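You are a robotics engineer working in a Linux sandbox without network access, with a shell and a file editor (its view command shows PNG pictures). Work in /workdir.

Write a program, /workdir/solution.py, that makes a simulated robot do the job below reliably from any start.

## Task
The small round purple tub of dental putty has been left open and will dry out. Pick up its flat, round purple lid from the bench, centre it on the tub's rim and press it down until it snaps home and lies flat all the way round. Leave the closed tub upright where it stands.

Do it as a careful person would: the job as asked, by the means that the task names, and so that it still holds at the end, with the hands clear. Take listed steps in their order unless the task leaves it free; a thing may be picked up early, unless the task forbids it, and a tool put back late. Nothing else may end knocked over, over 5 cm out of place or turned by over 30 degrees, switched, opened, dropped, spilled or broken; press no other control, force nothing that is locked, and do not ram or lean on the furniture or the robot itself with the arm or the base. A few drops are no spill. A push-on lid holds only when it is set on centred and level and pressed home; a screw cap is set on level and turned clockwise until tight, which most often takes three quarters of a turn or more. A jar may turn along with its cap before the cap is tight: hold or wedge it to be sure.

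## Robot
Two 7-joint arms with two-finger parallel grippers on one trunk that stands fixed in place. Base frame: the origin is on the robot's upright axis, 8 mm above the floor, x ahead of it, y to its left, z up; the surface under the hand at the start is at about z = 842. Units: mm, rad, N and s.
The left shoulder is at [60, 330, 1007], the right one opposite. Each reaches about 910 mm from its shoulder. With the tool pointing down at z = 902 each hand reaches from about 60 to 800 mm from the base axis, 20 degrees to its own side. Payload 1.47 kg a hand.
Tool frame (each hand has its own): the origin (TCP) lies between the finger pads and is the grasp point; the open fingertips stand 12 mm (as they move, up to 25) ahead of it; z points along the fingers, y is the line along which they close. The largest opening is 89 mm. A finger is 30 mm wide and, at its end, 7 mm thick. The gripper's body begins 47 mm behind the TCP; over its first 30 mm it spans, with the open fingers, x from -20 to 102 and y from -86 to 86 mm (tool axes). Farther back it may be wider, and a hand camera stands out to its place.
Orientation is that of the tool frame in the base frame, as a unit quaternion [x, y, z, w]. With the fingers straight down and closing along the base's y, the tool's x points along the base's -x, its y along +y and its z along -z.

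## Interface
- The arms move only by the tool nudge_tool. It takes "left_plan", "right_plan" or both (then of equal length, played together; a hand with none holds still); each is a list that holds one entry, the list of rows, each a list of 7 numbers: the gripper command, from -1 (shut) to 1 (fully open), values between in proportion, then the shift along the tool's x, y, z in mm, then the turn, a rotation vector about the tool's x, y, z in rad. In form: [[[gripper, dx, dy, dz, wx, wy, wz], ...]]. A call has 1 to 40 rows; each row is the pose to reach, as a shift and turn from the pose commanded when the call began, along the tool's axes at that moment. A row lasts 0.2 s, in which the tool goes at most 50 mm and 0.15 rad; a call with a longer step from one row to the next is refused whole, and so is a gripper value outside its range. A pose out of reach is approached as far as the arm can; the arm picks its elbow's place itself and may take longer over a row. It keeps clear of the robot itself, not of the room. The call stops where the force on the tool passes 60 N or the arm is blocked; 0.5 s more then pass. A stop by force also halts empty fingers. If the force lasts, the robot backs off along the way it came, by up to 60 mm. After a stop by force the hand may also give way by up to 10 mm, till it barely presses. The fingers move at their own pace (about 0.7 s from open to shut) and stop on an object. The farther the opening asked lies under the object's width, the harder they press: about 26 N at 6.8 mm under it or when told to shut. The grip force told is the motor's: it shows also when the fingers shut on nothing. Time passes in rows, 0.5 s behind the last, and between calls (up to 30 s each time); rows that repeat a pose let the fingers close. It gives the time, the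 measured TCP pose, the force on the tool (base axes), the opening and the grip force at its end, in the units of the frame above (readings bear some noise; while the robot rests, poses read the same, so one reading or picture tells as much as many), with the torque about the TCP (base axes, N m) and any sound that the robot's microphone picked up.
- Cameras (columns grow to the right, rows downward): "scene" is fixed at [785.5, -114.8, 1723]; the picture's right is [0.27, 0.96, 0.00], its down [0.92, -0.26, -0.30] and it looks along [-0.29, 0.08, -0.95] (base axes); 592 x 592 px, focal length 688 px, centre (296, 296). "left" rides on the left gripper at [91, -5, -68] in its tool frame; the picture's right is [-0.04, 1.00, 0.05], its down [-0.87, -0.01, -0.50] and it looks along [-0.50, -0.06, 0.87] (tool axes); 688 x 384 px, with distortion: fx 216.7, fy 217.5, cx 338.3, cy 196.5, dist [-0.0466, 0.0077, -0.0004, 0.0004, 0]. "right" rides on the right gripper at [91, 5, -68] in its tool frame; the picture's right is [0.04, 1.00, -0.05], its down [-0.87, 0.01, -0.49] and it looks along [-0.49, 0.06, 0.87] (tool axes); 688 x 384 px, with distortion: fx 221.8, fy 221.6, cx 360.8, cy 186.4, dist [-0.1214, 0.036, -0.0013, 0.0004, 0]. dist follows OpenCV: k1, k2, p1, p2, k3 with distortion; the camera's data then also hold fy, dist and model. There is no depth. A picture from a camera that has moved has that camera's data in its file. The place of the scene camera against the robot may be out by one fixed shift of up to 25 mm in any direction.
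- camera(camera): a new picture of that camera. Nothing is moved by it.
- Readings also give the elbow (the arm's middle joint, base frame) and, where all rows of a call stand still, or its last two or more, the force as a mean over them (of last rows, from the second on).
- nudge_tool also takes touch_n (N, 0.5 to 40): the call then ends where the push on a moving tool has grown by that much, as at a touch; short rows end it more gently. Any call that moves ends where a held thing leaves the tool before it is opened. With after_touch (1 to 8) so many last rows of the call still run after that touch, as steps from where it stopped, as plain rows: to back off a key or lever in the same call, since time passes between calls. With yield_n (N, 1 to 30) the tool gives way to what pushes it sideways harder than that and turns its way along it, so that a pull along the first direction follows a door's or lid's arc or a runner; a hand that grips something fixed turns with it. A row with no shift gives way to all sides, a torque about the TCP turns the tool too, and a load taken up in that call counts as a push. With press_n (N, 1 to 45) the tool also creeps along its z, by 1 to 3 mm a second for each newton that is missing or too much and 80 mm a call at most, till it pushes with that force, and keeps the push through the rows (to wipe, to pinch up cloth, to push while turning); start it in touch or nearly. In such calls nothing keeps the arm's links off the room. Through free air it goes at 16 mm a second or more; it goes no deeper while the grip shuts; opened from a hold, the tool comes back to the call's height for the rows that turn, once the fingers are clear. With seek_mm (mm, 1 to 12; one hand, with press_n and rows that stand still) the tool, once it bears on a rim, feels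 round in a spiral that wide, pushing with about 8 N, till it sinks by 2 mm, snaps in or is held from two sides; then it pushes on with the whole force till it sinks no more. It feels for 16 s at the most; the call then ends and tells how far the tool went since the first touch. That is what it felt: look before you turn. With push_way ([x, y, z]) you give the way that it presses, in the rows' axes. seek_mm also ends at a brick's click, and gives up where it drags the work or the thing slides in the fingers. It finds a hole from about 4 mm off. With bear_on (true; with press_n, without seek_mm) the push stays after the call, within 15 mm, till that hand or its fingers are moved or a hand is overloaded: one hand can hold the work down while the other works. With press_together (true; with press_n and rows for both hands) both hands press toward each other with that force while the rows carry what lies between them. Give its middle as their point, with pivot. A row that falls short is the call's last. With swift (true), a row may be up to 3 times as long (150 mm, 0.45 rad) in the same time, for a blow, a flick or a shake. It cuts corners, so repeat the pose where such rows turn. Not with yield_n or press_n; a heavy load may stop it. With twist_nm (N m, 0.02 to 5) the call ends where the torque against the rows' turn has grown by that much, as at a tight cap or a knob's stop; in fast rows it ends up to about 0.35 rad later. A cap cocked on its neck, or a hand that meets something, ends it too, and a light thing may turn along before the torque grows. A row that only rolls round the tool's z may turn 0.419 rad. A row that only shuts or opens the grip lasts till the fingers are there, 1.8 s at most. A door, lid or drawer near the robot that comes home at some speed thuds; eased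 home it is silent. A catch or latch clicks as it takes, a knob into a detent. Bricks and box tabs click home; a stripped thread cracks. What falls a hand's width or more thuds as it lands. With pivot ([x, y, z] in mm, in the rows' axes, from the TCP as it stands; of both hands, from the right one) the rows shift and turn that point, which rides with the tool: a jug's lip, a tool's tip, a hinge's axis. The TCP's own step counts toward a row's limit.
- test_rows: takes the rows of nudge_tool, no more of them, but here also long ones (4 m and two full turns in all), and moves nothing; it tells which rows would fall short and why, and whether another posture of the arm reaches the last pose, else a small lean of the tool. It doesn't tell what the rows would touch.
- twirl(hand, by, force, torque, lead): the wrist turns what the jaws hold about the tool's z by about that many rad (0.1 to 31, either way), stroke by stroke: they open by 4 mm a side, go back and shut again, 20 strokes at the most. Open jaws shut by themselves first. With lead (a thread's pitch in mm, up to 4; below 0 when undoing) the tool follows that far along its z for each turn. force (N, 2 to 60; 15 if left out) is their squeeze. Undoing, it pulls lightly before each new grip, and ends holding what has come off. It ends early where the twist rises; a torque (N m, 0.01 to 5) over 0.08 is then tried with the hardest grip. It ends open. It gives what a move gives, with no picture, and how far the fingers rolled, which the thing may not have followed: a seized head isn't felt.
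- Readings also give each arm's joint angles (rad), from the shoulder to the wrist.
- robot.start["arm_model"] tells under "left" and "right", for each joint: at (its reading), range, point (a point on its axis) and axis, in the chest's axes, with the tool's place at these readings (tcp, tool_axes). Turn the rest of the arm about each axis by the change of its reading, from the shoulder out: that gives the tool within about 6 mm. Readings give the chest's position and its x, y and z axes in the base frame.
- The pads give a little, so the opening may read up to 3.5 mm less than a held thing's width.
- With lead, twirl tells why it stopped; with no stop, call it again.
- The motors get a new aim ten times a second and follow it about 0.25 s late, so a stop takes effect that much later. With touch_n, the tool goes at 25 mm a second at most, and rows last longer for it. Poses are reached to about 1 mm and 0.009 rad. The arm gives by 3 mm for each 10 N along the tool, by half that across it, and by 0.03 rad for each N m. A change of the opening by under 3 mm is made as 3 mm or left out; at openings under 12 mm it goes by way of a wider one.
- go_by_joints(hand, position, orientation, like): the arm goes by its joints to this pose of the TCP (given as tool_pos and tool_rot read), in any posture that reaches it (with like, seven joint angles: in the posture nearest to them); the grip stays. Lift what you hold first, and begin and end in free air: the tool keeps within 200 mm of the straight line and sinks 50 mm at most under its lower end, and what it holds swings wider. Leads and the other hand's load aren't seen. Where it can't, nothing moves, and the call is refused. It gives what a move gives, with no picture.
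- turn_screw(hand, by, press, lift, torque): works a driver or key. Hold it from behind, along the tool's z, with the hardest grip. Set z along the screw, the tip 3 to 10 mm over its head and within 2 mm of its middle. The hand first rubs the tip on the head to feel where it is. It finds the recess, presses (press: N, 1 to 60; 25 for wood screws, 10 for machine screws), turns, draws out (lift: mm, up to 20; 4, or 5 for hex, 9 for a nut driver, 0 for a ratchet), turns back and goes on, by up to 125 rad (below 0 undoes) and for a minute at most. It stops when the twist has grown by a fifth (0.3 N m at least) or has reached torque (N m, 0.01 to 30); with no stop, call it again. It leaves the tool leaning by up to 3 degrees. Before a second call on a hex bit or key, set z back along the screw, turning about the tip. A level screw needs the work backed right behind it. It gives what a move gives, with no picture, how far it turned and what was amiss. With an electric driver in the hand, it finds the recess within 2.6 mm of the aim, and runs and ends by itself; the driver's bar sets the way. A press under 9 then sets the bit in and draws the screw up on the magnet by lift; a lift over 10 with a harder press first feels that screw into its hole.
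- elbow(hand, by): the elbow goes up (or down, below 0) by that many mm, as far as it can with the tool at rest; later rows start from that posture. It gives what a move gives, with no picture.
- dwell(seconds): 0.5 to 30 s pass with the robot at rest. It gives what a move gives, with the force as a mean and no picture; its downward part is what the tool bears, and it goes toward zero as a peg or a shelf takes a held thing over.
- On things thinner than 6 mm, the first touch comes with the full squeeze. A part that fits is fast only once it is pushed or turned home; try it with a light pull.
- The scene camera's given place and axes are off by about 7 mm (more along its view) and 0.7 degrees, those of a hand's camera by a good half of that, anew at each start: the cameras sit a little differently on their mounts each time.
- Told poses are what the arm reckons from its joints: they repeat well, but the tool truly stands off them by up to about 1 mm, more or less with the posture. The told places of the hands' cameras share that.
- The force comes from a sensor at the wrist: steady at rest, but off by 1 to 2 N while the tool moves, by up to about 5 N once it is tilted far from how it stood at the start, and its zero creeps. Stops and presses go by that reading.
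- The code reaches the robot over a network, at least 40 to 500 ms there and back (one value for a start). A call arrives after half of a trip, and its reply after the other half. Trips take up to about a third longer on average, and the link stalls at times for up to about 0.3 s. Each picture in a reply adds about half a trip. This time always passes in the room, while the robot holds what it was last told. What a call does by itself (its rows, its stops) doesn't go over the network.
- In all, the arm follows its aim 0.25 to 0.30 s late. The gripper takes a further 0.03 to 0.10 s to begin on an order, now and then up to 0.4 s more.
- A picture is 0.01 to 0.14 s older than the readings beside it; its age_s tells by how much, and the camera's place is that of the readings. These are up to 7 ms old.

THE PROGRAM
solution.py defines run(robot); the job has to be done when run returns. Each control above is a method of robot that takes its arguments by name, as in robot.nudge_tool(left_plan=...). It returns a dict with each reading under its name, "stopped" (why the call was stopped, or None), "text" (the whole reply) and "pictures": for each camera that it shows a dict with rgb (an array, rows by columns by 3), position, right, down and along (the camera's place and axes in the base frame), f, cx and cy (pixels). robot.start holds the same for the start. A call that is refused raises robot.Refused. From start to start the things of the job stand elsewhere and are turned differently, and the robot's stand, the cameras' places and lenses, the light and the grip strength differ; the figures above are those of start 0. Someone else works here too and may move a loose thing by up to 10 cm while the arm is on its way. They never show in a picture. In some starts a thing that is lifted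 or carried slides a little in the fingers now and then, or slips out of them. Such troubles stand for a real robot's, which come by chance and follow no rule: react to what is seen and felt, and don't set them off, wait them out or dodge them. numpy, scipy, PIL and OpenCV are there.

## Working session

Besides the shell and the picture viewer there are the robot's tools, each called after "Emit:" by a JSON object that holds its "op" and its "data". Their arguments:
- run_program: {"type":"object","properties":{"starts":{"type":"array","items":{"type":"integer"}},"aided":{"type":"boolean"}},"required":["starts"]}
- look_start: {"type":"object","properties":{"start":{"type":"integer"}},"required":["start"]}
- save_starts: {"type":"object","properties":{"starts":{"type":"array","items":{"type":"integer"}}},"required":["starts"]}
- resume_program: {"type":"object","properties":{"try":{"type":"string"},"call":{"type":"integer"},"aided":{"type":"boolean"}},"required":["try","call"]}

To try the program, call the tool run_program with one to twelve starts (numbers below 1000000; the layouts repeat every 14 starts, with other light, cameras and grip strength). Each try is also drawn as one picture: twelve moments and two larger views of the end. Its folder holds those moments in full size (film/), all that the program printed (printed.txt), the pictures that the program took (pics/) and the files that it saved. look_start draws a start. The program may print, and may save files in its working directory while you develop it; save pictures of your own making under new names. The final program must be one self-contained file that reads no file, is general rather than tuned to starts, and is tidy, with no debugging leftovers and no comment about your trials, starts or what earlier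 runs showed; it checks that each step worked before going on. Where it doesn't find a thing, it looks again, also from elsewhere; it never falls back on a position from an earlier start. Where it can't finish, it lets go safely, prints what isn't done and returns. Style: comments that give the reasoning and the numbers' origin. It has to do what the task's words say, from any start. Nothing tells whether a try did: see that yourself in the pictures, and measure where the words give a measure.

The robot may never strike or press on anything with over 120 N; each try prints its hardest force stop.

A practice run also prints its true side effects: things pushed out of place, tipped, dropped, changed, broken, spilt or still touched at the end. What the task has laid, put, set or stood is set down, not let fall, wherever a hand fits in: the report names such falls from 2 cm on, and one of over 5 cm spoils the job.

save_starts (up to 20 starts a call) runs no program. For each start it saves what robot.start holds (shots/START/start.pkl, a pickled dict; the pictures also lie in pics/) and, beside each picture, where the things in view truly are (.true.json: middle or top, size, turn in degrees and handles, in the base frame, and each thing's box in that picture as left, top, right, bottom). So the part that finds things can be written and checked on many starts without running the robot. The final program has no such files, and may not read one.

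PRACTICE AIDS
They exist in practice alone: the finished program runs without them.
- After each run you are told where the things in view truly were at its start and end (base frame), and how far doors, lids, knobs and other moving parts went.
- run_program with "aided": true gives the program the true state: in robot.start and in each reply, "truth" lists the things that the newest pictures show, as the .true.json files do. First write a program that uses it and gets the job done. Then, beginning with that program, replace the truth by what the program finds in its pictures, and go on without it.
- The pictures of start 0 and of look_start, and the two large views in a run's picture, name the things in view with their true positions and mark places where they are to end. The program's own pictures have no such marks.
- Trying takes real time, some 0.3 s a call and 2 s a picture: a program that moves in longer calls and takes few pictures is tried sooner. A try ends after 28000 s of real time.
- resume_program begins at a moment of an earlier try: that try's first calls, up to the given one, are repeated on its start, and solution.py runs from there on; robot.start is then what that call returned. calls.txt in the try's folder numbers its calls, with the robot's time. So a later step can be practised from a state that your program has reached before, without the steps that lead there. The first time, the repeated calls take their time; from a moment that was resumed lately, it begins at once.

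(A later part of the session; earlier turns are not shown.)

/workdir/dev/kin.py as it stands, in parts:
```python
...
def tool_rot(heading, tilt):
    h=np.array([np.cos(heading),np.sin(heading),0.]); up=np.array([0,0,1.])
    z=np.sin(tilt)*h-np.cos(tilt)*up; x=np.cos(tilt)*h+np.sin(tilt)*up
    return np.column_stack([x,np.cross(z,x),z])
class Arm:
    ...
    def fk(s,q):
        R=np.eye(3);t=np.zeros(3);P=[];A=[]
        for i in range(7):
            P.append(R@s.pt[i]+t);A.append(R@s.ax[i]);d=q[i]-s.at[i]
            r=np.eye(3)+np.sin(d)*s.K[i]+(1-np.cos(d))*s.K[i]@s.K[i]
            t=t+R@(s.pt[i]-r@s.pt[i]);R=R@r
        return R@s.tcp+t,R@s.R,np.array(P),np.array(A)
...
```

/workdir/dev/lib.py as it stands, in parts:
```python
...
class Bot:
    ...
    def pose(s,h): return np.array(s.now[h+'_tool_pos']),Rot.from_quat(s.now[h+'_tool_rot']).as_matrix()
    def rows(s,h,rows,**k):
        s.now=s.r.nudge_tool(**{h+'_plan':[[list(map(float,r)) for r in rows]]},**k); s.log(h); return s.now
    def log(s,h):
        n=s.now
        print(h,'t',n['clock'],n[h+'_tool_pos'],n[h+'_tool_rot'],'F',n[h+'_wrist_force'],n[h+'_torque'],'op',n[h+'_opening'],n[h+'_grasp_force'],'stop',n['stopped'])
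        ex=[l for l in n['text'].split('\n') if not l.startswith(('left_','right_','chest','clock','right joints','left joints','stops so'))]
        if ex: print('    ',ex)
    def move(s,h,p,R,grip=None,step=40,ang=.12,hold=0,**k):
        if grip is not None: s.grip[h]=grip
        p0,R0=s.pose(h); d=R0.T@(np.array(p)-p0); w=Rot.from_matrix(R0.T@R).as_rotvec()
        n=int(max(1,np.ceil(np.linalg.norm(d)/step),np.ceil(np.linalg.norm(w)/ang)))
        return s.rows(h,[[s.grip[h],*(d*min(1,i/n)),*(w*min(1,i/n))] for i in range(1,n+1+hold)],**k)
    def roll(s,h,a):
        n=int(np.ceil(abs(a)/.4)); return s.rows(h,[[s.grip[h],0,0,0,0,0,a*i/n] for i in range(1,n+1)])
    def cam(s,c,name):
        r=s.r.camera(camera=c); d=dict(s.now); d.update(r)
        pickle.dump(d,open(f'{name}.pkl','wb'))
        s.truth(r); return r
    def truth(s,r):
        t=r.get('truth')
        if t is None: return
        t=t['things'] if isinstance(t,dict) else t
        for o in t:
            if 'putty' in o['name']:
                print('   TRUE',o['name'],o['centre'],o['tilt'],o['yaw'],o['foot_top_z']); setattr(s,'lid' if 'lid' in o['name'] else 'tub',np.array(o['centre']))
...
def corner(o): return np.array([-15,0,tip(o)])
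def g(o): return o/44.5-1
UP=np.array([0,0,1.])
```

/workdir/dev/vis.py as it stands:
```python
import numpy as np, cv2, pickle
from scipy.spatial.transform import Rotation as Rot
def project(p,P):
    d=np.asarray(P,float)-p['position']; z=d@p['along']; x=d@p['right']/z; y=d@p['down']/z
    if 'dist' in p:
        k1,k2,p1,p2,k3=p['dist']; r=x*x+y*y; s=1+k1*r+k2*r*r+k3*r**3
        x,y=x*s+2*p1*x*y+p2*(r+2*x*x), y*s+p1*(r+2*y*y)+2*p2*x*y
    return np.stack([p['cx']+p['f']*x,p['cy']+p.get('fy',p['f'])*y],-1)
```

```bash
cd /workdir; cut -c1-150 runs/003_start4/calls.txt | sed -n 20,40p
cat > dev/e3.py <<'E'
def run(robot):
    b=Bot(robot); b.truth(robot.start); h='right'; b.grip[h]=-1
    p,R=b.pose(h)
    for f in (10,16,22,28,34,40,45):
        b.rows(h,[[-1,0,0,0,0,0,0]]*8,press_n=f,push_way=list(R.T@-UP)); b.cam(h,f'p{f}')
    b.move(h,p+UP*25,R,step=10)
    b.move(h,p+UP*25,R)
    b.rows(h,[[1,0,0,0,0,0,0]]*3); b.grip[h]=1; b.cam(h,'o')
    b.move('left',[300,400,1100],b.pose('left')[1])
    b.move(h,p+UP*25-[90,0,0],R); b.move(h,p-UP*25-[90,0,0],R); b.cam(h,'p')
E
cat dev/kin.py dev/lib.py dev/e3.py > solution.py
```

```text
20 23.3 s camera
21 24.4 s nudge_tool
22 24.4 s camera
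23 28.1 s nudge_tool
24 28.2 s camera
25 30.1 s nudge_tool
26 30.2 s camera
27 32.9 s nudge_tool
28 33.0 s camera
29 34.1 s nudge_tool
30 34.2 s camera
31 35.9 s nudge_tool
32 36.8 s nudge_tool
33 39.9 s nudge_tool
34 40.0 s camera
35 41.4 s nudge_tool
36 42.6 s nudge_tool
37 43.9 s nudge_tool
38 45.1 s nudge_tool
39 46.4 s nudge_tool
40 47.6 s nudge_tool
```

Emit:
{"op": "resume_program", "data": {"try": "003_start4", "call": 33, "aided": true}}

```text
start 4: the program ran to its end; ended at 67 s after 22 calls; force stops 0; side effects: none; picture: runs/004_start4/film.png
truly, at the start (base frame, mm): putty tub middle [658.0, 74.0, 868.0], turned -44.0 degrees; end lamp lower arm middle [577.0, -253.0, 1130.0], turned to 0.0 degrees (shut -30.0, open 30.0); end lamp swivel middle [545.0, -273.0, 898.0], turned to 0.0 degrees (shut -70.0, open 70.0); syringe screw plunger middle [719.0, 278.0, 946.0], turned to 0.0 degrees (shut 0.0, open 360.0); syringe screw plunger middle [716.0, 312.0, 946.0], turned to 0.0 degrees (shut 0.0, open 360.0); dentine syringe middle [719.0, 278.0, 893.0], turned 103.0 degrees; syringe screw plunger middle [735.0, 313.0, 946.0], turned to 0.0 degrees (shut 0.0, open 360.0); dentine syringe middle [716.0, 312.0, 893.0], turned 99.0 degrees; end lamp upper arm middle [733.0, -153.0, 1353.0], turned to 0.0 degrees (shut -35.0, open 35.0); putty tub lid middle [761.0, -107.0, 855.0], turned 75.0 degrees; syringe screw plunger middle [758.0, 282.0, 946.0], turned to 0.0 degrees (shut 0.0, open 360.0); syringe cap middle [719.0, 278.0, 864.0], turned 103.0 degrees
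truly, at the end (base frame, mm): putty tub middle [670.0, 84.0, 868.0], turned -44.0 degrees; putty tub lid middle [670.0, 84.0, 888.0], turned 110.0 degrees; dentine syringe middle [719.0, 278.0, 893.0], turned 103.0 degrees; syringe cap middle [719.0, 278.0, 864.0], turned 103.0 degrees; syringe screw plunger middle [719.0, 278.0, 946.0], turned to 0.0 degrees (shut 0.0, open 360.0); dentine syringe middle [716.0, 312.0, 893.0], turned 99.0 degrees; syringe cap middle [716.0, 312.0, 864.0], turned 99.0 degrees; dentine syringe middle [758.0, 282.0, 893.0], turned 101.0 degrees; syringe cap middle [758.0, 282.0, 864.0], turned 101.0 degrees; syringe screw plunger middle [716.0, 312.0, 946.0], turned to 0.0 degrees (shut 0.0, open 360.0); dentine syringe rack middle [746.0, 298.0, 885.0], turned 96.0 degrees; syringe screw plunger middle [758.0, 282.0, 946.0], turned to 0.0 degrees (shut 0.0, open 360.0); dentine syringe middle [735.0, 313.0, 893.0], turned 86.0 degrees; syringe cap middle [735.0, 313.0, 864.0], turned 86.0 degrees; syringe screw plunger middle [735.0, 313.0, 946.0], turned to 0.0 degrees (shut 0.0, open 360.0); dentine syringe middle [777.0, 283.0, 893.0], turned 88.0 degrees
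truly, parts that move: end lamp lower arm turns from -30 (shut) to 30 (open) degrees: 0 at the start, 0 to 0 on the way, 0 at the end; end lamp swivel turns from -70 (shut) to 70 (open) degrees: 0 at the start, 0 to 0 on the way, 0 at the end; syringe screw plunger turns from 0 (shut) to 360 (open) degrees: 0 at the start, 0 to 0 on the way, 0 at the end; syringe screw plunger turns from 0 (shut) to 360 (open) degrees: 0 at the start, 0 to 0 on the way, 0 at the end; syringe screw plunger turns from 0 (shut) to 360 (open) degrees: 0 at the start, 0 to 0 on the way, 0 at the end; end lamp upper arm turns from -35 (shut) to 35 (open) degrees: 0 at the start, 0 to 0 on the way, 0 at the end; syringe screw plunger turns from 0 (shut) to 360 (open) degrees: 0 at the start, 0 to 0 on the way, 0 at the end; loupe case lid turns from 0 (shut) to 105 (open) degrees: -0 at the start, -0 to -0 on the way, -0 at the end
 885.0]
   TRUE putty tub lid [660.0, 76.0, 889.0] 0 110.0 [886.0, 892.0]
right t 49.5 [656.2, 76.3, 919.4] [0.936, -0.002, 0.353, -0.006] F [-5.1, -5.5, 28.1] [-0.16, 0.06, -0.03] op 0.0 22.1 stop None
   TRUE putty tub [660.0, 76.0, 868.0] 0 -44.0 [852.0, 885.0]
   TRUE putty tub lid [661.0, 77.0, 889.0] 0 110.0 [886.0, 892.0]
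right t 51.9 [656.6, 76.9, 918.4] [0.934, -0.003, 0.356, -0.008] F [-5.9, -6.3, 33.5] [-0.15, -0.01, -0.01] op 0.0 22.2 stop None
     ['heard: snap']
   TRUE putty tub [662.0, 77.0, 868.0] 0 -44.0 [852.0, 885.0]
   TRUE putty tub lid [662.0, 77.0, 888.0] 0 110.0 [885.0, 891.0]
right t 54.8 [658.0, 77.7, 919.2] [0.933, -0.005, 0.359, -0.009] F [0.5, -0.3, 2.5] [0.01, 0.03, 0.02] op 0.0 22.3 stop stopped in row 8 (right hand): the arm was blocked; the commanded pose is now the measured one
     ['stopped in row 8 (right hand): the arm was blocked; the commanded pose is now the measured one']
   TRUE putty tub [663.0, 78.0, 868.0] 0 -44.0 [852.0, 885.0]
   TRUE putty tub lid [663.0, 78.0, 888.0] 0 110.0 [885.0, 891.0]
right t 57.7 [664.1, 83.0, 919.0] [0.925, -0.009, 0.379, -0.021] F [-0.2, -0.4, 2.7] [0.03, 0.02, 0.03] op 0.0 22.6 stop stopped in row 8 (right hand): the arm was blocked; the commanded pose is now the measured one
     ['stopped in row 8 (right hand): the arm was blocked; the commanded pose is now the measured one']
   TRUE putty tub [670.0, 84.0, 868.0] 0 -44.0 [852.0, 885.0]
   TRUE putty tub lid [670.0, 84.0, 888.0] 0 110.0 [885.0, 891.0]
right t 59.1 [654.0, 74.7, 943.6] [0.941, -0.001, 0.338, 0.002] F [-0.1, 0.0, -0.3] [0.01, -0.04, 0.0] op 0.0 22.8 stop None
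right t 60.0 [654.6, 74.5, 946.3] [0.941, 0.003, 0.338, 0.0] F [-0.1, -0.1, 0.1] [0.02, -0.01, 0.01] op 0.0 22.7 stop None
right t 61.8 [654.6, 74.4, 946.0] [0.941, 0.003, 0.338, 0.0] F [-0.1, -0.3, 0.0] [0.04, -0.01, 0.02] op 88.9 0.1 stop None
   TRUE putty tub [670.0, 84.0, 868.0] 0 -44.0 [852.0, 884.0]
   TRUE putty tub lid [670.0, 84.0, 888.0] 0 110.0 [885.0, 891.0]
left t 64.8 [300.1, 399.8, 1101.0] [-0.001, 1.0, -0.001, 0.001] F [0.3, 0.2, 0.2] [-0.04, 0.05, -0.01] op 88.9 0.1 stop None
right t 66.2 [564.2, 74.9, 945.7] [0.941, 0.001, 0.339, 0.004] F [0.1, 0.0, 0.1] [0.0, 0.02, -0.01] op 88.9 0.2 stop None
right t 67.3 [564.2, 74.7, 894.6] [0.941, 0.001, 0.339, 0.004] F [0.1, 0.0, 0.0] [0.01, 0.01, 0.0] op 88.9 0.0 stop None
   TRUE putty tub [670.0, 84.0, 868.0] 0 -44.0 [852.0, 884.0]
   TRUE putty tub lid [670.0, 84.0, 888.0] 0 110.0 [885.0, 891.0]
```

```bash
cd /workdir; head -12 runs/004_start4/printed.txt | cut -c1-200; python3 - <<'E'
import sys;sys.path.insert(0,'dev')
from vis import *
from PIL import Image
out=[]
for r,n in [(3,'b'),(3,'e'),(3,'g'),(3,'h'),(3,'j'),(3,'l'),(3,'m'),(4,'o'),(4,'p')]:
    d=pickle.load(open(f'runs/00{r}_start4/{n}.pkl','rb')); p=d['pictures']['right']
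    im=cv2.resize(p['rgb'][90:350,200:500],None,fx=1.7,fy=1.7,interpolation=cv2.INTER_CUBIC)
    cv2.putText(im,n,(10,30),0,1,(255,255,0),2)
    out.append(im)
Image.fromarray(np.vstack([np.hstack(out[i:i+3]) for i in (0,3,6)])).save('dev/f.png')
E
```

```text
   TRUE putty tub [658.0, 74.0, 868.0] 0 -44.0 [852.0, 885.0]
   TRUE putty tub lid [658.0, 74.0, 889.0] 0 110.0 [886.0, 892.0]
right t 42.2 [654.6, 74.8, 920.2] [0.939, -0.001, 0.345, -0.001] F [-1.1, -1.9, 10.6] [-0.07, 0.08, -0.02] op 0.0 21.4 stop None
   TRUE putty tub [659.0, 74.0, 868.0] 0 -44.0 [852.0, 885.0]
   TRUE putty tub lid [659.0, 75.0, 889.0] 0 110.0 [886.0, 892.0]
right t 44.6 [654.8, 74.9, 919.8] [0.938, -0.001, 0.347, -0.002] F [-3.0, -3.1, 16.3] [-0.1, 0.06, -0.02] op 0.0 22.1 stop None
   TRUE putty tub [659.0, 75.0, 868.0] 0 -44.0 [852.0, 885.0]
   TRUE putty tub lid [659.0, 75.0, 889.0] 0 110.0 [886.0, 892.0]
right t 47.0 [655.7, 75.8, 919.6] [0.937, -0.002, 0.35, -0.005] F [-3.2, -3.7, 21.7] [-0.11, 0.0, -0.02] op 0.0 21.6 stop None
   TRUE putty tub [660.0, 76.0, 868.0] 0 -44.0 [852.0, 885.0]
   TRUE putty tub lid [660.0, 76.0, 889.0] 0 110.0 [886.0, 892.0]
right t 49.5 [656.2, 76.3, 919.4] [0.936, -0.002, 0.353, -0.006] F [-5.1, -5.5, 28.1] [-0.16, 0.06, -0.03] op 0.0 22.1 stop None
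```

View /workdir/dev/f.png

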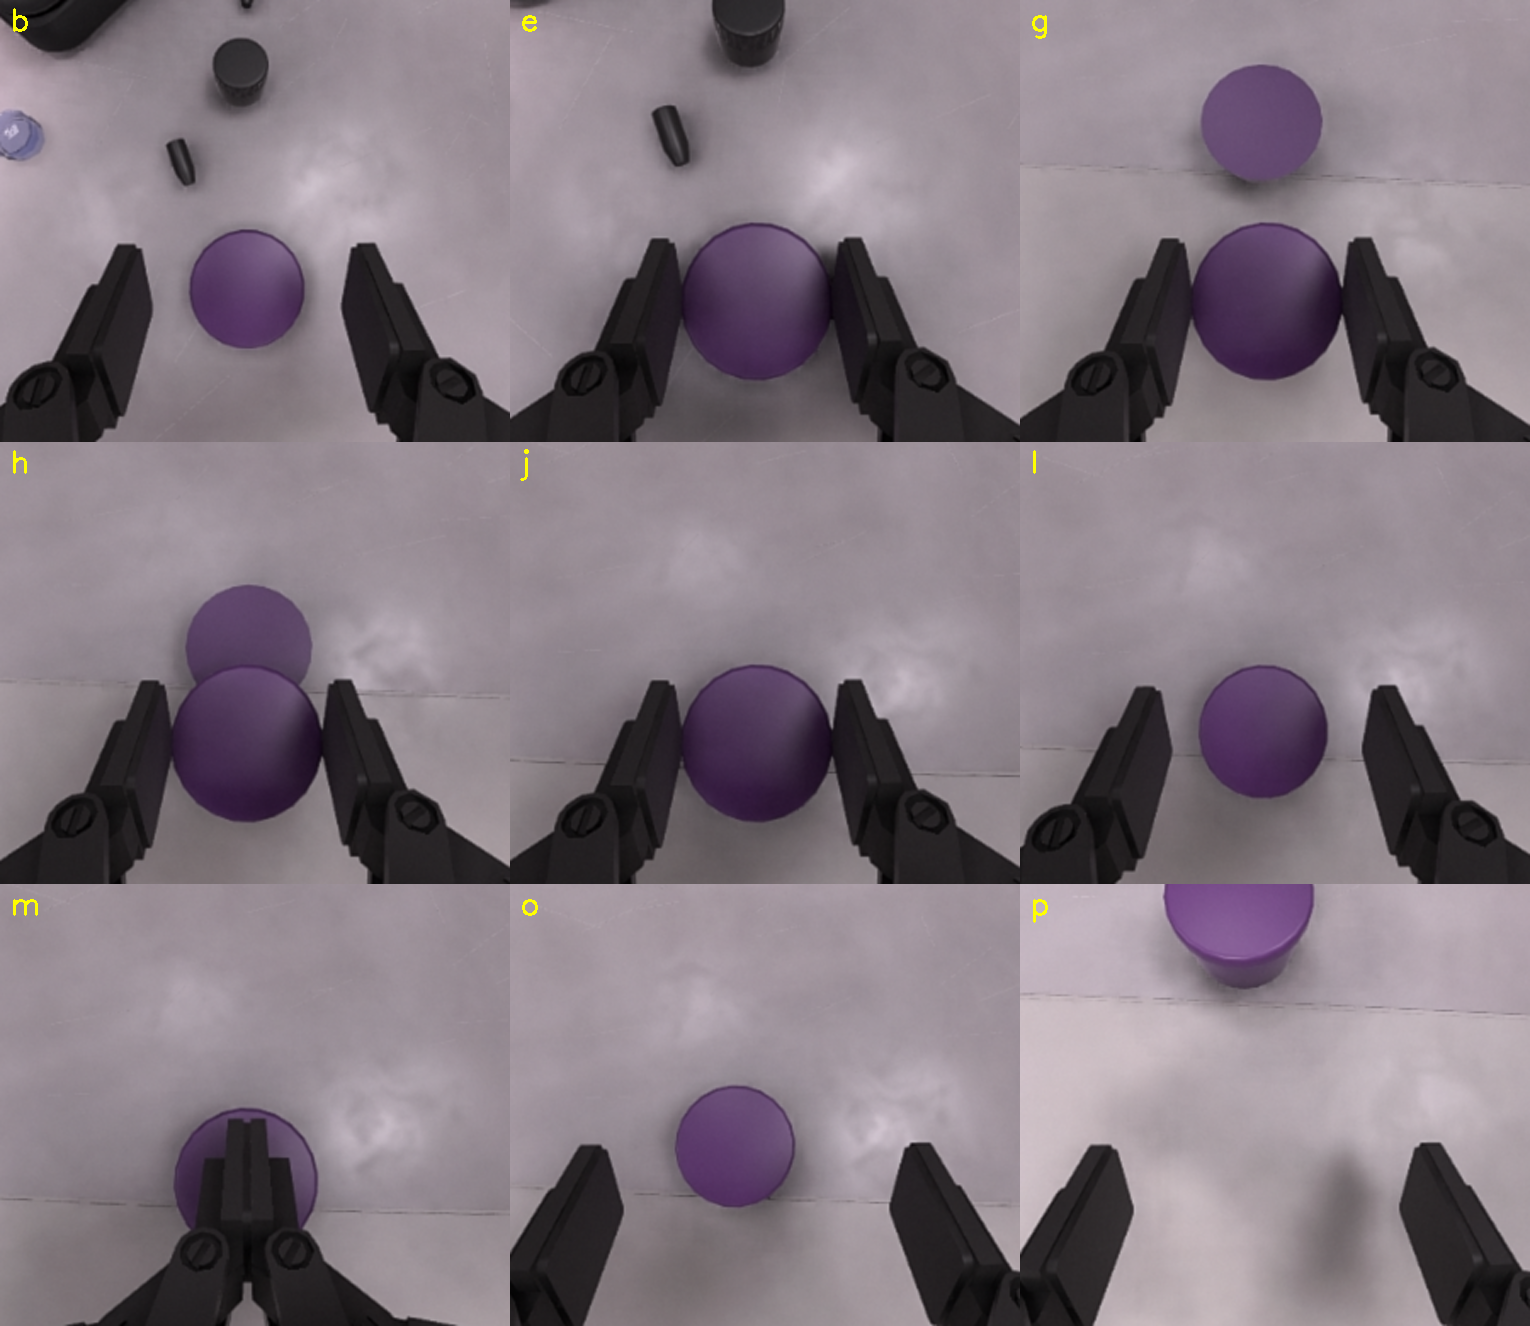

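```bash
cd /workdir; cat > dev/e4.py <<'E'
def way(b,h,K=np.array([1500,1500,1000,1000,1000,800,800.])):
    a=Arm(b.r.start,h); pp,RR,P,A=a.fk(b.now[h+'_joint angles']); pp=pp+RR@corner(0)
    J=np.cross(A,pp-P).T/1000; C=J@np.diag(1/K)@J.T*1000
    print('C',C.round(3).tolist(),'q',b.now[h+'_joint angles'],'W',np.linalg.norm(P[4]-P[0]))
    return C@-UP
def run(robot):
    b=Bot(robot); b.truth(robot.start)
    for h,T in (('right',50),('left',40)):
        sy=330 if h=='left' else -330
        q7=b.now[h+'_joint angles'][6]
        b.roll(h,np.pi*np.sign(q7)*(1 if h=='left' else -1))
        tub=b.tub; hd=np.arctan2(tub[1]-sy,tub[0]-60); R=tool_rot(hd,np.radians(T))
        b.move(h,[340,sy,1100],tool_rot(0,0))
        b.move(h,[500,sy*.35,1020],R,grip=-1)
        at=tub+UP*16-R@corner(0)
        b.move(h,at+UP*40,R); b.move(h,at+UP*8,R)
        for i in range(3):
            b.move(h,at+UP*8,R); print('err',b.pose(h)[0]-at-UP*8)
        b.move(h,at-UP*12,R,step=2,touch_n=3); b.cam(h,h+'m')
        w=way(b,h); w/=np.linalg.norm(w)
        for f,n in ((15,8),(25,8),(32,8),(38,8),(45,20)):
            b.rows(h,[[-1,0,0,0,0,0,0]]*n,press_n=f,push_way=list(R.T@w)); print(b.now[h+'_joint angles']); b.cam(h,f'p{f}')
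        b.move(h,b.pose(h)[0]-w*60,R,step=15)
        b.move(h,at+UP*40,R); b.cam(h,'x')
        b.move(h,[500,sy*.35,1020],R)
        b.move(h,[340,sy,1100],tool_rot(0,0))
E
cat dev/kin.py dev/lib.py dev/e4.py > solution.py
```

```text
(no output)
```

Emit:
{"op": "run_program", "data": {"starts": [12], "aided": true}}

```text
start 12: the program ran to its end; ended at 82 s after 50 calls; force stops 0; side effects: none; picture: runs/005_start12/film.png
truly, at the start (base frame, mm): putty tub middle [832.0, 80.0, 872.0], turned 10.0 degrees; end lamp lower arm middle [579.0, -346.0, 1133.0], turned to 0.0 degrees (shut -30.0, open 30.0); end lamp swivel middle [546.0, -365.0, 902.0], turned to 0.0 degrees (shut -70.0, open 70.0); teaching lamp lower arm middle [670.0, 444.0, 1118.0], turned to 0.0 degrees (shut -30.0, open 30.0); teaching lamp swivel middle [615.0, 426.0, 902.0], turned to -0.0 degrees (shut -70.0, open 70.0); strip bag middle [749.0, 701.0, 863.0], turned 107.0 degrees; putty tub lid middle [759.0, -217.0, 859.0], turned 75.0 degrees; end lamp upper arm middle [739.0, -253.0, 1357.0], turned to 0.0 degrees (shut -35.0, open 35.0); mixing tip middle [771.0, 545.0, 860.0], turned -161.0 degrees; cotton roll box lid middle [796.0, 484.0, 921.0], turned to -0.0 degrees (shut 0.0, open 115.0); dappen dish middle [718.0, 422.0, 867.0], turned 116.0 degrees; syringe screw plunger middle [730.0, 352.0, 950.0], turned to -0.0 degrees (shut 0.0, open 360.0)
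truly, at the end (base frame, mm): putty tub middle [839.0, 82.0, 872.0], turned 10.0 degrees; end lamp lower arm middle [579.0, -346.0, 1133.0], turned to 0.0 degrees (shut -30.0, open 30.0); end lamp swivel middle [546.0, -365.0, 902.0], turned to 0.0 degrees (shut -70.0, open 70.0); teaching lamp lower arm middle [670.0, 444.0, 1118.0], turned to 0.0 degrees (shut -30.0, open 30.0); teaching lamp swivel middle [615.0, 426.0, 902.0], turned to -0.0 degrees (shut -70.0, open 70.0); syringe screw plunger middle [730.0, 352.0, 950.0], turned to -0.0 degrees (shut 0.0, open 360.0); syringe screw plunger middle [732.0, 318.0, 950.0], turned to -0.0 degrees (shut 0.0, open 360.0); syringe screw plunger middle [750.0, 353.0, 950.0], turned to 0.0 degrees (shut 0.0, open 360.0); enamel syringe middle [730.0, 352.0, 896.0], turned 98.0 degrees; syringe screw plunger middle [752.0, 319.0, 950.0], turned to -0.0 degrees (shut 0.0, open 360.0); enamel syringe middle [732.0, 318.0, 896.0], turned 104.0 degrees; syringe screw plunger middle [744.0, 212.0, 950.0], turned to 0.0 degrees (shut 0.0, open 360.0)
truly, parts that move: end lamp lower arm turns from -30 (shut) to 30 (open) degrees: 0 at the start, 0 to 0 on the way, 0 at the end; end lamp swivel turns from -70 (shut) to 70 (open) degrees: 0 at the start, 0 to 0 on the way, 0 at the end; teaching lamp lower arm turns from -30 (shut) to 30 (open) degrees: 0 at the start, 0 to 0 on the way, 0 at the end; teaching lamp swivel turns from -70 (shut) to 70 (open) degrees: -0 at the start, -0 to -0 on the way, -0 at the end; end lamp upper arm turns from -35 (shut) to 35 (open) degrees: 0 at the start, 0 to 0 on the way, 0 at the end; cotton roll box lid turns from 0 (shut) to 115 (open) degrees: -0 at the start, -0 to -0 on the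 way, -0 at the end; syringe screw plunger turns from 0 (shut) to 360 (open) degrees: -0 at the start, -0 to -0 on the way, -0 at the end; syringe screw plunger turns from 0 (shut) to 360 (open) degrees: 0 at the start, 0 to 0 on the way, 0 at the end
2.0] 0 10.0 [856.0, 888.0]
C [[0.184, 0.241, 0.206], [0.241, 0.752, -0.077], [0.206, -0.077, 0.725]] q [-0.099, 1.007, 0.675, 1.133, -0.927, 0.531, 0.469] W 606.0012360987151
left t 60.9 [832.5, 84.2, 916.1] [0.924, -0.145, 0.351, 0.055] F [0.9, 1.5, 14.6] [-0.25, -0.12, -0.18] op 0.0 22.4 stop None
[-0.108, 0.988, 0.658, 1.176, -0.948, 0.478, 0.506]
   TRUE putty tub [838.0, 82.0, 872.0] 0 10.0 [856.0, 888.0]
left t 63.3 [831.8, 84.4, 915.9] [0.92, -0.144, 0.36, 0.057] F [2.6, 1.0, 25.0] [-0.28, -0.28, -0.16] op 0.0 21.8 stop None
[-0.11, 0.977, 0.641, 1.201, -0.967, 0.438, 0.536]
   TRUE putty tub [838.0, 82.0, 872.0] 0 10.0 [856.0, 888.0]
left t 66.2 [831.7, 84.4, 916.0] [0.917, -0.144, 0.368, 0.058] F [-1.1, 2.5, 2.1] [-0.23, -0.02, -0.19] op 0.0 22.0 stop stopped in row 8 (left hand): the arm was blocked; the commanded pose is now the measured one
     ['stopped in row 8 (left hand): the arm was blocked; the commanded pose is now the measured one']
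[-0.105, 0.965, 0.618, 1.218, -0.97, 0.407, 0.553]
   TRUE putty tub [838.0, 82.0, 872.0] 0 10.0 [856.0, 888.0]
left t 69.1 [830.3, 84.5, 915.3] [0.905, -0.141, 0.396, 0.063] F [-0.9, 2.9, 2.6] [-0.24, -0.04, -0.22] op 0.0 22.1 stop stopped in row 8 (left hand): the arm was blocked; the commanded pose is now the measured one
     ['stopped in row 8 (left hand): the arm was blocked; the commanded pose is now the measured one']
[-0.086, 0.935, 0.538, 1.271, -1.021, 0.286, 0.649]
   TRUE putty tub [838.0, 82.0, 872.0] 0 10.0 [856.0, 888.0]
left t 74.4 [828.8, 85.0, 914.9] [0.889, -0.138, 0.431, 0.068] F [-1.4, 3.0, 3.6] [-0.24, -0.02, -0.28] op 0.0 22.4 stop stopped in row 20 (left hand): the arm was blocked; the commanded pose is now the measured one
     ['stopped in row 20 (left hand): the arm was blocked; the commanded pose is now the measured one']
[-0.028, 0.904, 0.393, 1.307, -1.103, 0.136, 0.808]
   TRUE putty tub [839.0, 82.0, 872.0] 0 10.0 [856.0, 888.0]
left t 76.0 [846.0, 79.3, 970.6] [0.93, -0.144, 0.334, 0.055] F [-0.6, 2.1, 0.4] [-0.21, -0.03, -0.15] op 0.0 21.8 stop None
left t 76.9 [835.3, 83.8, 956.0] [0.928, -0.146, 0.34, 0.05] F [-0.7, 1.7, 0.4] [-0.18, -0.02, -0.13] op 0.0 21.7 stop None
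   TRUE putty tub [839.0, 82.0, 872.0] 0 10.0 [856.0, 888.0]
left t 79.8 [499.3, 114.4, 1020.1] [0.928, -0.144, 0.34, 0.054] F [-0.7, 1.5, 0.1] [-0.16, -0.05, -0.11] op 0.0 22.2 stop None
left t 82.0 [339.9, 328.7, 1099.9] [1.0, 0.003, -0.001, 0.0] F [0.0, 0.1, 0.1] [-0.01, 0.0, 0.0] op 0.0 21.8 stop None
```

```bash
cd /workdir/runs/005_start12; grep -v "tub lid" printed.txt | cut -c1-230 | head -48
```

```text
   TRUE putty tub [832.0, 80.0, 872.0] 0 10.0 [856.0, 888.0]
right t 2.2 [403.7, -227.2, 1093.2] [1.0, -0.001, -0.001, -0.001] F [0.3, -0.1, -0.2] [0.01, 0.05, 0.0] op 88.8 0.0 stop None
right t 3.7 [340.2, -330.5, 1099.2] [1.0, 0.001, 0.001, -0.002] F [0.0, 0.4, 0.0] [-0.06, 0.0, -0.01] op 88.8 0.1 stop None
right t 6.1 [500.2, -114.9, 1020.3] [0.88, 0.219, 0.41, -0.1] F [-0.1, -0.6, 0.7] [0.03, 0.05, 0.06] op 0.0 22.1 stop None
right t 9.8 [823.2, 77.1, 956.3] [0.88, 0.22, 0.409, -0.101] F [-0.4, -0.6, 0.8] [0.04, 0.03, 0.05] op 0.0 22.8 stop None
right t 11.5 [824.9, 75.2, 923.5] [0.879, 0.218, 0.411, -0.103] F [-0.2, -0.7, 0.1] [0.06, 0.0, 0.07] op 0.0 23.1 stop None
right t 12.4 [823.7, 75.9, 922.9] [0.879, 0.218, 0.411, -0.103] F [0.3, -0.6, 0.3] [0.03, 0.06, 0.07] op 0.0 22.9 stop None
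err [-0.4   0.09 -0.18]
right t 14.1 [823.6, 75.3, 920.9] [0.88, 0.22, 0.41, -0.101] F [-0.3, -0.5, 0.5] [0.02, 0.03, 0.04] op 0.0 22.4 stop None
err [-0.5  -0.51 -2.18]
right t 14.9 [824.0, 76.7, 923.7] [0.88, 0.22, 0.41, -0.101] F [-0.2, -0.6, 0.4] [0.03, 0.02, 0.04] op 0.0 22.8 stop None
err [-0.1   0.89  0.62]
right t 17.1 [824.6, 75.7, 916.1] [0.879, 0.218, 0.412, -0.104] F [-0.1, -0.5, 1.1] [0.05, 0.02, 0.06] op 0.0 22.3 stop stopped in row 8 (right hand): the force on the tool changed by as much as was asked; the commanded pose now l
     ["stopped in row 8 (right hand): the force on the tool changed by as much as was asked; the commanded pose now lies on the row's line, as far along as the tool got"]
   TRUE putty tub [832.0, 80.0, 872.0] 0 10.0 [856.0, 888.0]
C [[0.213, -0.285, 0.188], [-0.285, 0.626, 0.116], [0.188, 0.116, 0.913]] q [0.625, 1.121, -0.25, 0.895, 0.468, 0.281, -0.258] W 629.1736753684206
right t 19.5 [822.9, 75.0, 915.7] [0.872, 0.217, 0.425, -0.106] F [2.6, 0.0, 13.4] [0.11, -0.15, 0.04] op 0.0 22.3 stop None
[0.625, 1.103, -0.227, 0.944, 0.476, 0.216, -0.286]
   TRUE putty tub [831.0, 80.0, 872.0] 0 10.0 [856.0, 888.0]
right t 22.4 [821.9, 74.6, 915.5] [0.867, 0.215, 0.436, -0.11] F [-0.5, -0.6, 1.1] [0.04, 0.03, 0.06] op 0.0 21.8 stop stopped in row 8 (right hand): the arm was blocked; the commanded pose is now the measured one
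     ['stopped in row 8 (right hand): the arm was blocked; the commanded pose is now the measured one']
[0.618, 1.091, -0.199, 0.979, 0.478, 0.162, -0.309]
   TRUE putty tub [831.0, 80.0, 872.0] 0 10.0 [856.0, 888.0]
right t 25.3 [821.6, 73.9, 914.8] [0.853, 0.213, 0.463, -0.115] F [-0.5, -0.5, 2.1] [0.05, 0.03, 0.06] op 0.0 22.5 stop stopped in row 8 (right hand): the arm was blocked; the commanded pose is now the measured one
     ['stopped in row 8 (right hand): the arm was blocked; the commanded pose is now the measured one']
[0.593, 1.084, -0.126, 1.028, 0.48, 0.045, -0.363]
   TRUE putty tub [832.0, 80.0, 872.0] 0 10.0 [856.0, 888.0]
right t 28.2 [821.7, 73.1, 914.1] [0.837, 0.209, 0.491, -0.121] F [-0.6, -0.4, 3.0] [0.05, 0.03, 0.08] op 0.0 22.6 stop stopped in row 8 (right hand): the arm was blocked; the commanded pose is now the measured one
     ['stopped in row 8 (right hand): the arm was blocked; the commanded pose is now the measured one']
[0.553, 1.091, -0.031, 1.059, 0.464, -0.075, -0.415]
   TRUE putty tub [833.0, 80.0, 872.0] 0 10.0 [856.0, 888.0]
right t 33.5 [825.4, 74.1, 912.3] [0.812, 0.201, 0.532, -0.129] F [-0.6, -0.4, 2.9] [0.01, 0.09, 0.07] op 0.0 21.7 stop stopped in row 20 (right hand): the arm was blocked; the commanded pose is now the measured one
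     ['stopped in row 20 (right hand): the arm was blocked; the commanded pose is now the measured one']
[0.494, 1.141, 0.098, 1.042, 0.4, -0.22, -0.456]
   TRUE putty tub [839.0, 82.0, 872.0] 0 10.0 [856.0, 888.0]
right t 35.1 [838.0, 81.4, 967.5] [0.881, 0.219, 0.409, -0.098] F [0.0, -0.4, -0.3] [0.05, 0.0, 0.03] op 0.0 22.7 stop None
right t 36.1 [824.2, 76.7, 957.0] [0.879, 0.217, 0.411, -0.103] F [-0.4, -0.7, 0.6] [0.03, 0.03, 0.06] op 0.0 22.2 stop None
   TRUE putty tub [839.0, 82.0, 872.0] 0 10.0 [856.0, 888.0]
right t 39.1 [501.1, -118.0, 1020.6] [0.878, 0.221, 0.411, -0.104] F [-0.1, -0.4, 0.6] [0.02, 0.05, 0.03] op 0.0 22.7 stop None
right t 41.6 [339.7, -330.0, 1100.8] [1.0, -0.001, -0.003, 0.002] F [0.2, 0.5, -0.1] [-0.06, 0.05, -0.01] op 0.0 22.3 stop None
left t 43.9 [466.3, 648.3, 1140.7] [1.0, -0.003, 0.001, 0.0] F [0.2, 0.0, 0.2] [-0.01, 0.03, 0.01] op 88.8 0.1 stop None
left t 46.3 [341.3, 328.0, 1099.6] [1.0, 0.002, 0.0, -0.001] F [-0.4, -0.5, -0.6] [0.04, -0.04, 0.01] op 88.8 0.2 stop None
left t 48.5 [500.6, 115.9, 1020.3] [0.93, -0.142, 0.336, 0.054] F [-0.9, 2.3, 0.8] [-0.24, -0.02, -0.17] op 0.0 21.7 stop None
left t 51.2 [836.2, 83.9, 958.0] [0.929, -0.146, 0.337, 0.052] F [-0.8, 2.2, 1.1] [-0.22, 0.01, -0.17] op 0.0 21.8 stop None
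left t 53.0 [835.2, 82.2, 924.3] [0.928, -0.146, 0.339, 0.052] F [-0.7, 1.9, 0.5] [-0.2, -0.02, -0.14] op 0.0 21.9 stop None
left t 54.6 [834.7, 83.9, 923.4] [0.928, -0.141, 0.34, 0.05] F [-0.6, 1.8, 0.5] [-0.19, -0.01, -0.14] op 0.0 21.9 stop None
err [-0.39  0.66 -0.83]
left t 55.5 [835.2, 82.4, 924.0] [0.928, -0.144, 0.338, 0.056] F [-0.5, 2.3, 0.4] [-0.25, -0.01, -0.2] op 0.0 21.9 stop None
```

```bash
cd /workdir; sed -n '1,5p' dev/e4.py >> dev/lib.py; sed -i "s/'stop',n\['stopped'\])/'stop',str(n['stopped'])[:60])/; s/'stops so'))/'stops so','stopped in'))/" dev/lib.py
cat > dev/e5.py <<'E'
def run(robot):
    b=Bot(robot); b.truth(robot.start); h='right'; b.grip[h]=g(45)
    b.move('left',[340,330,1100],b.pose('left')[1])
    R=tool_rot(0,np.radians(40)); at=np.array([654.1,74.3,913.2])
    for i in range(3): b.rows(h,[[g(45),0,0,0,0,0,0]])
    for i in range(6): b.rows(h,[[g(45),0,.4,0,0,0,0]])
    for i in range(6): b.rows(h,[[g(45),0,-.4,0,0,0,0]]*3)
    for off in (6,4,2.5,1.5,0):
        print('=== off',off)
        b.cam(h,'x'); base=at+np.r_[b.tub[:2]-[658,74],0]; p=base+[0,off,0]
        b.move(h,p+UP*8,R); b.move(h,p-UP*8,R,step=1.5,touch_n=3); held=b.pose(h)[0]; b.cam(h,'x')
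        b.rows(h,[[g(64),0,0,0,0,0,0]]); b.grip[h]=g(64)
        b.move(h,p+UP*20,R); b.cam(h,f'off{off}'); b.rows(h,[[-1,0,0,0,0,0,0]]); b.grip[h]=-1
        b.move(h,base-UP*5,R,step=2,touch_n=3)
        w=way(b,h); w=R.T@w/np.linalg.norm(w)
        b.rows(h,[[-1,0,0,0,0,0,0]]*6,press_n=8,push_way=list(w))
        r=b.rows(h,[[-1,*(w*3*i),0,0,0] for i in range(1,26)]+[[-1,*(R.T@UP*6*i),0,0,0] for i in (1,2)],touch_n=36,after_touch=2); print(r['stopped'])
        snap='snap' in r['text']; print({k:v for k,v in r.items() if 'heard' in k})
        b.move(h,p+UP*20,R); b.rows(h,[[g(64),0,0,0,0,0,0]]); b.grip[h]=g(64); b.cam(h,'x')
        q=at+np.r_[b.lid[:2]-[658,74],0]
        b.move(h,q,R); b.rows(h,[[g(45),0,0,0,0,0,0]]*2); b.grip[h]=g(45)
        b.move(h,q+UP*8,R); b.cam(h,'x')
        if snap: break
    b.move(h,q-UP*5,R,step=1.5,touch_n=3); b.rows(h,[[g(70),0,0,0,0,0,0]]); b.grip[h]=g(70);b.move(h,q+UP*40,R)
E
cat dev/kin.py dev/lib.py dev/e5.py > solution.py
```

```text
(no output)
```

Emit:
{"op": "resume_program", "data": {"try": "003_start4", "call": 21, "aided": true}}

```text
start 4: the program crashed; ended at 54 s after 27 calls; force stops 0; side effects: putty tub/cap is still touched; picture: runs/006_start4/film.png
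truly, at the start (base frame, mm): putty tub middle [658.0, 74.0, 868.0], turned -44.0 degrees; end lamp lower arm middle [577.0, -253.0, 1130.0], turned to 0.0 degrees (shut -30.0, open 30.0); end lamp swivel middle [545.0, -273.0, 898.0], turned to 0.0 degrees (shut -70.0, open 70.0); syringe screw plunger middle [719.0, 278.0, 946.0], turned to 0.0 degrees (shut 0.0, open 360.0); syringe screw plunger middle [716.0, 312.0, 946.0], turned to 0.0 degrees (shut 0.0, open 360.0); dentine syringe middle [719.0, 278.0, 893.0], turned 103.0 degrees; syringe screw plunger middle [735.0, 313.0, 946.0], turned to 0.0 degrees (shut 0.0, open 360.0); dentine syringe middle [716.0, 312.0, 893.0], turned 99.0 degrees; end lamp upper arm middle [733.0, -153.0, 1353.0], turned to 0.0 degrees (shut -35.0, open 35.0); putty tub lid middle [761.0, -107.0, 855.0], turned 75.0 degrees; syringe screw plunger middle [758.0, 282.0, 946.0], turned to 0.0 degrees (shut 0.0, open 360.0); syringe cap middle [719.0, 278.0, 864.0], turned 103.0 degrees
truly, at the end (base frame, mm): putty tub middle [658.0, 74.0, 868.0], turned -44.0 degrees; putty tub lid middle [658.0, 79.0, 887.0], turned 110.0 degrees; dentine syringe middle [719.0, 278.0, 893.0], turned 103.0 degrees; syringe screw plunger middle [719.0, 278.0, 946.0], turned to 0.0 degrees (shut 0.0, open 360.0); felt polishing pad middle [862.0, 94.0, 858.0], turned 43.0 degrees; syringe cap middle [719.0, 278.0, 864.0], turned 103.0 degrees; dentine syringe middle [758.0, 282.0, 893.0], turned 101.0 degrees; syringe screw plunger middle [758.0, 282.0, 946.0], turned to 0.0 degrees (shut 0.0, open 360.0); syringe cap middle [758.0, 282.0, 864.0], turned 101.0 degrees; dentine syringe rack middle [746.0, 298.0, 885.0], turned 96.0 degrees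; dentine syringe middle [777.0, 283.0, 893.0], turned 88.0 degrees; syringe screw plunger middle [777.0, 283.0, 946.0], turned to 0.0 degrees (shut 0.0, open 360.0); dentine syringe middle [716.0, 312.0, 893.0], turned 99.0 degrees; syringe screw plunger middle [716.0, 312.0, 946.0], turned to 0.0 degrees (shut 0.0, open 360.0); syringe cap middle [777.0, 283.0, 864.0], turned 88.0 degrees; syringe cap middle [716.0, 312.0, 864.0], turned 99.0 degrees
truly, parts that move: end lamp lower arm turns from -30 (shut) to 30 (open) degrees: 0 at the start, 0 to 0 on the way, 0 at the end; end lamp swivel turns from -70 (shut) to 70 (open) degrees: 0 at the start, 0 to 0 on the way, 0 at the end; syringe screw plunger turns from 0 (shut) to 360 (open) degrees: 0 at the start, 0 to 0 on the way, 0 at the end; syringe screw plunger turns from 0 (shut) to 360 (open) degrees: 0 at the start, 0 to 0 on the way, 0 at the end; syringe screw plunger turns from 0 (shut) to 360 (open) degrees: 0 at the start, 0 to 0 on the way, 0 at the end; end lamp upper arm turns from -35 (shut) to 35 (open) degrees: 0 at the start, 0 to 0 on the way, 0 at the end; syringe screw plunger turns from 0 (shut) to 360 (open) degrees: 0 at the start, 0 to 0 on the way, 0 at the end; loupe case lid turns from 0 (shut) to 105 (open) degrees: -0 at the start, -0 to -0 on the way, -0 at the end
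, 0.345, 0.003] F [-0.1, 0.1, 0.0] [-0.01, 0.01, -0.02] op 53.6 27.4 stop None
=== off 6
   TRUE putty tub [658.0, 74.0, 868.0] 0 -44.0 [852.0, 884.0]
   TRUE putty tub lid [659.0, 73.0, 899.0] 0 110.0 [896.0, 902.0]
right t 43.1 [653.8, 80.6, 921.2] [0.94, -0.001, 0.341, -0.002] F [0.1, -0.1, 0.0] [0.02, 0.03, 0.01] op 53.6 27.5 stop None
right t 45.8 [653.6, 80.0, 911.6] [0.94, 0.0, 0.341, -0.001] F [0.1, 0.5, 0.8] [-0.04, 0.02, -0.02] op 53.6 27.4 stop stopped in row 10 (right hand): the force on the tool change
   TRUE putty tub [658.0, 74.0, 868.0] 0 -44.0 [852.0, 884.0]
   TRUE putty tub lid [658.0, 80.0, 887.0] 0 110.0 [884.0, 891.0]
right t 47.0 [653.6, 79.9, 911.4] [0.94, -0.001, 0.341, -0.001] F [0.2, 0.2, 0.2] [-0.02, 0.04, -0.01] op 64.2 0.1 stop None
right t 48.0 [654.2, 79.8, 932.9] [0.94, 0.001, 0.341, 0.002] F [0.1, 0.0, 0.2] [0.01, 0.02, 0.01] op 64.2 0.0 stop None
   TRUE putty tub [658.0, 74.0, 868.0] 0 -44.0 [852.0, 884.0]
   TRUE putty tub lid [658.0, 79.0, 887.0] 0 110.0 [884.0, 890.0]
right t 49.4 [654.2, 79.9, 933.0] [0.94, 0.001, 0.341, 0.002] F [0.0, -0.1, 0.3] [0.01, 0.03, 0.01] op 0.0 22.5 stop None
right t 52.1 [654.3, 77.1, 919.1] [0.94, 0.001, 0.342, 0.001] F [0.0, -0.1, 1.0] [0.0, 0.05, 0.0] op 0.0 21.6 stop stopped in row 11 (right hand): the force on the tool change
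C [[0.332, -0.313, 0.19], [-0.313, 0.665, 0.155], [0.19, 0.155, 0.626]] q [0.62, 0.6, 0.068, 1.553, -0.888, 0.592, 1.321] W 544.6910774812594
right t 54.0 [653.7, 76.7, 918.8] [0.938, 0.0, 0.347, -0.002] F [1.1, 0.5, 7.3] [0.05, -0.01, 0.03] op 0.0 22.2 stop None
Traceback (most recent call last):
  File "solution.py", line 88, in run
    r=b.rows(h,[[-1,*(w*3*i),0,0,0] for i in range(1,26)]+[[-1,*(R.T@UP*6*i),0,0,0] for i in (1,2)],touch_n=36,after_touch=2); print(r['stopped'])
  File "solution.py", line 39, in rows
    s.now=s.r.nudge_tool(**{h+'_plan':[[list(map(float,r)) for r in rows]]},**k); s.log(h); return s.now
          ~~~~~~~~~~~~~~^^^^^^^^^^^^^^^^^^^^^^^^^^^^^^^^^^^^^^^^^^^^^^^^^^^^^^^^
Refused: row 26 steps farther than a row can; nothing moved
```

```bash
cd /workdir/runs/006_start4; sed -n 4,18p printed.txt | cut -c1-70; sed -n '19,$p' printed.txt | grep -E "===|TRUE|heard|^stopped" | cut -c1-200
```

```text
right t 27.0 [653.7, 74.1, 923.1] [0.939, 0.001, 0.345, 0.003] F [0.3,
right t 27.9 [653.7, 74.1, 923.1] [0.939, 0.001, 0.345, 0.003] F [0.1,
right t 28.7 [653.7, 74.1, 923.1] [0.939, 0.001, 0.345, 0.003] F [0.2,
right t 30.4 [654.3, 72.7, 923.0] [0.939, 0.001, 0.345, 0.003] F [0.4,
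right t 31.2 [654.2, 72.8, 923.1] [0.939, 0.001, 0.345, 0.003] F [0.2,
right t 32.1 [654.2, 72.8, 923.0] [0.939, 0.001, 0.345, 0.003] F [0.4,
right t 32.9 [654.4, 71.7, 923.1] [0.939, 0.001, 0.345, 0.003] F [0.4,
right t 33.8 [654.3, 71.8, 922.9] [0.939, 0.001, 0.345, 0.003] F [0.2,
right t 34.6 [654.3, 71.8, 922.9] [0.939, 0.001, 0.345, 0.003] F [0.1,
right t 35.9 [654.3, 71.8, 922.9] [0.939, 0.001, 0.345, 0.003] F [0.1,
right t 37.1 [654.3, 71.8, 922.9] [0.939, 0.001, 0.345, 0.003] F [0.4,
right t 38.4 [654.5, 72.8, 923.1] [0.939, 0.001, 0.345, 0.003] F [0.0,
right t 39.6 [654.6, 72.8, 923.2] [0.939, 0.001, 0.345, 0.003] F [0.3,
right t 40.9 [654.6, 72.8, 923.2] [0.939, 0.001, 0.345, 0.003] F [0.1,
right t 42.1 [654.5, 73.9, 923.0] [0.939, 0.001, 0.345, 0.003] F [-0.1
=== off 6
   TRUE putty tub [658.0, 74.0, 868.0] 0 -44.0 [852.0, 884.0]
   TRUE putty tub lid [659.0, 73.0, 899.0] 0 110.0 [896.0, 902.0]
   TRUE putty tub [658.0, 74.0, 868.0] 0 -44.0 [852.0, 884.0]
   TRUE putty tub lid [658.0, 80.0, 887.0] 0 110.0 [884.0, 891.0]
   TRUE putty tub [658.0, 74.0, 868.0] 0 -44.0 [852.0, 884.0]
   TRUE putty tub lid [658.0, 79.0, 887.0] 0 110.0 [884.0, 890.0]
```

```bash
cd /workdir; sed -i 's/\[-1,\*(R.T@UP\*6\*i),0,0,0\]/[-1,*(w*75+R.T@UP*6*i),0,0,0]/; /for i in range(6): b.rows/d; /for i in range(3): b.rows/d' dev/e5.py
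cat dev/kin.py dev/lib.py dev/e5.py > solution.py
```

```text
(no output)
```

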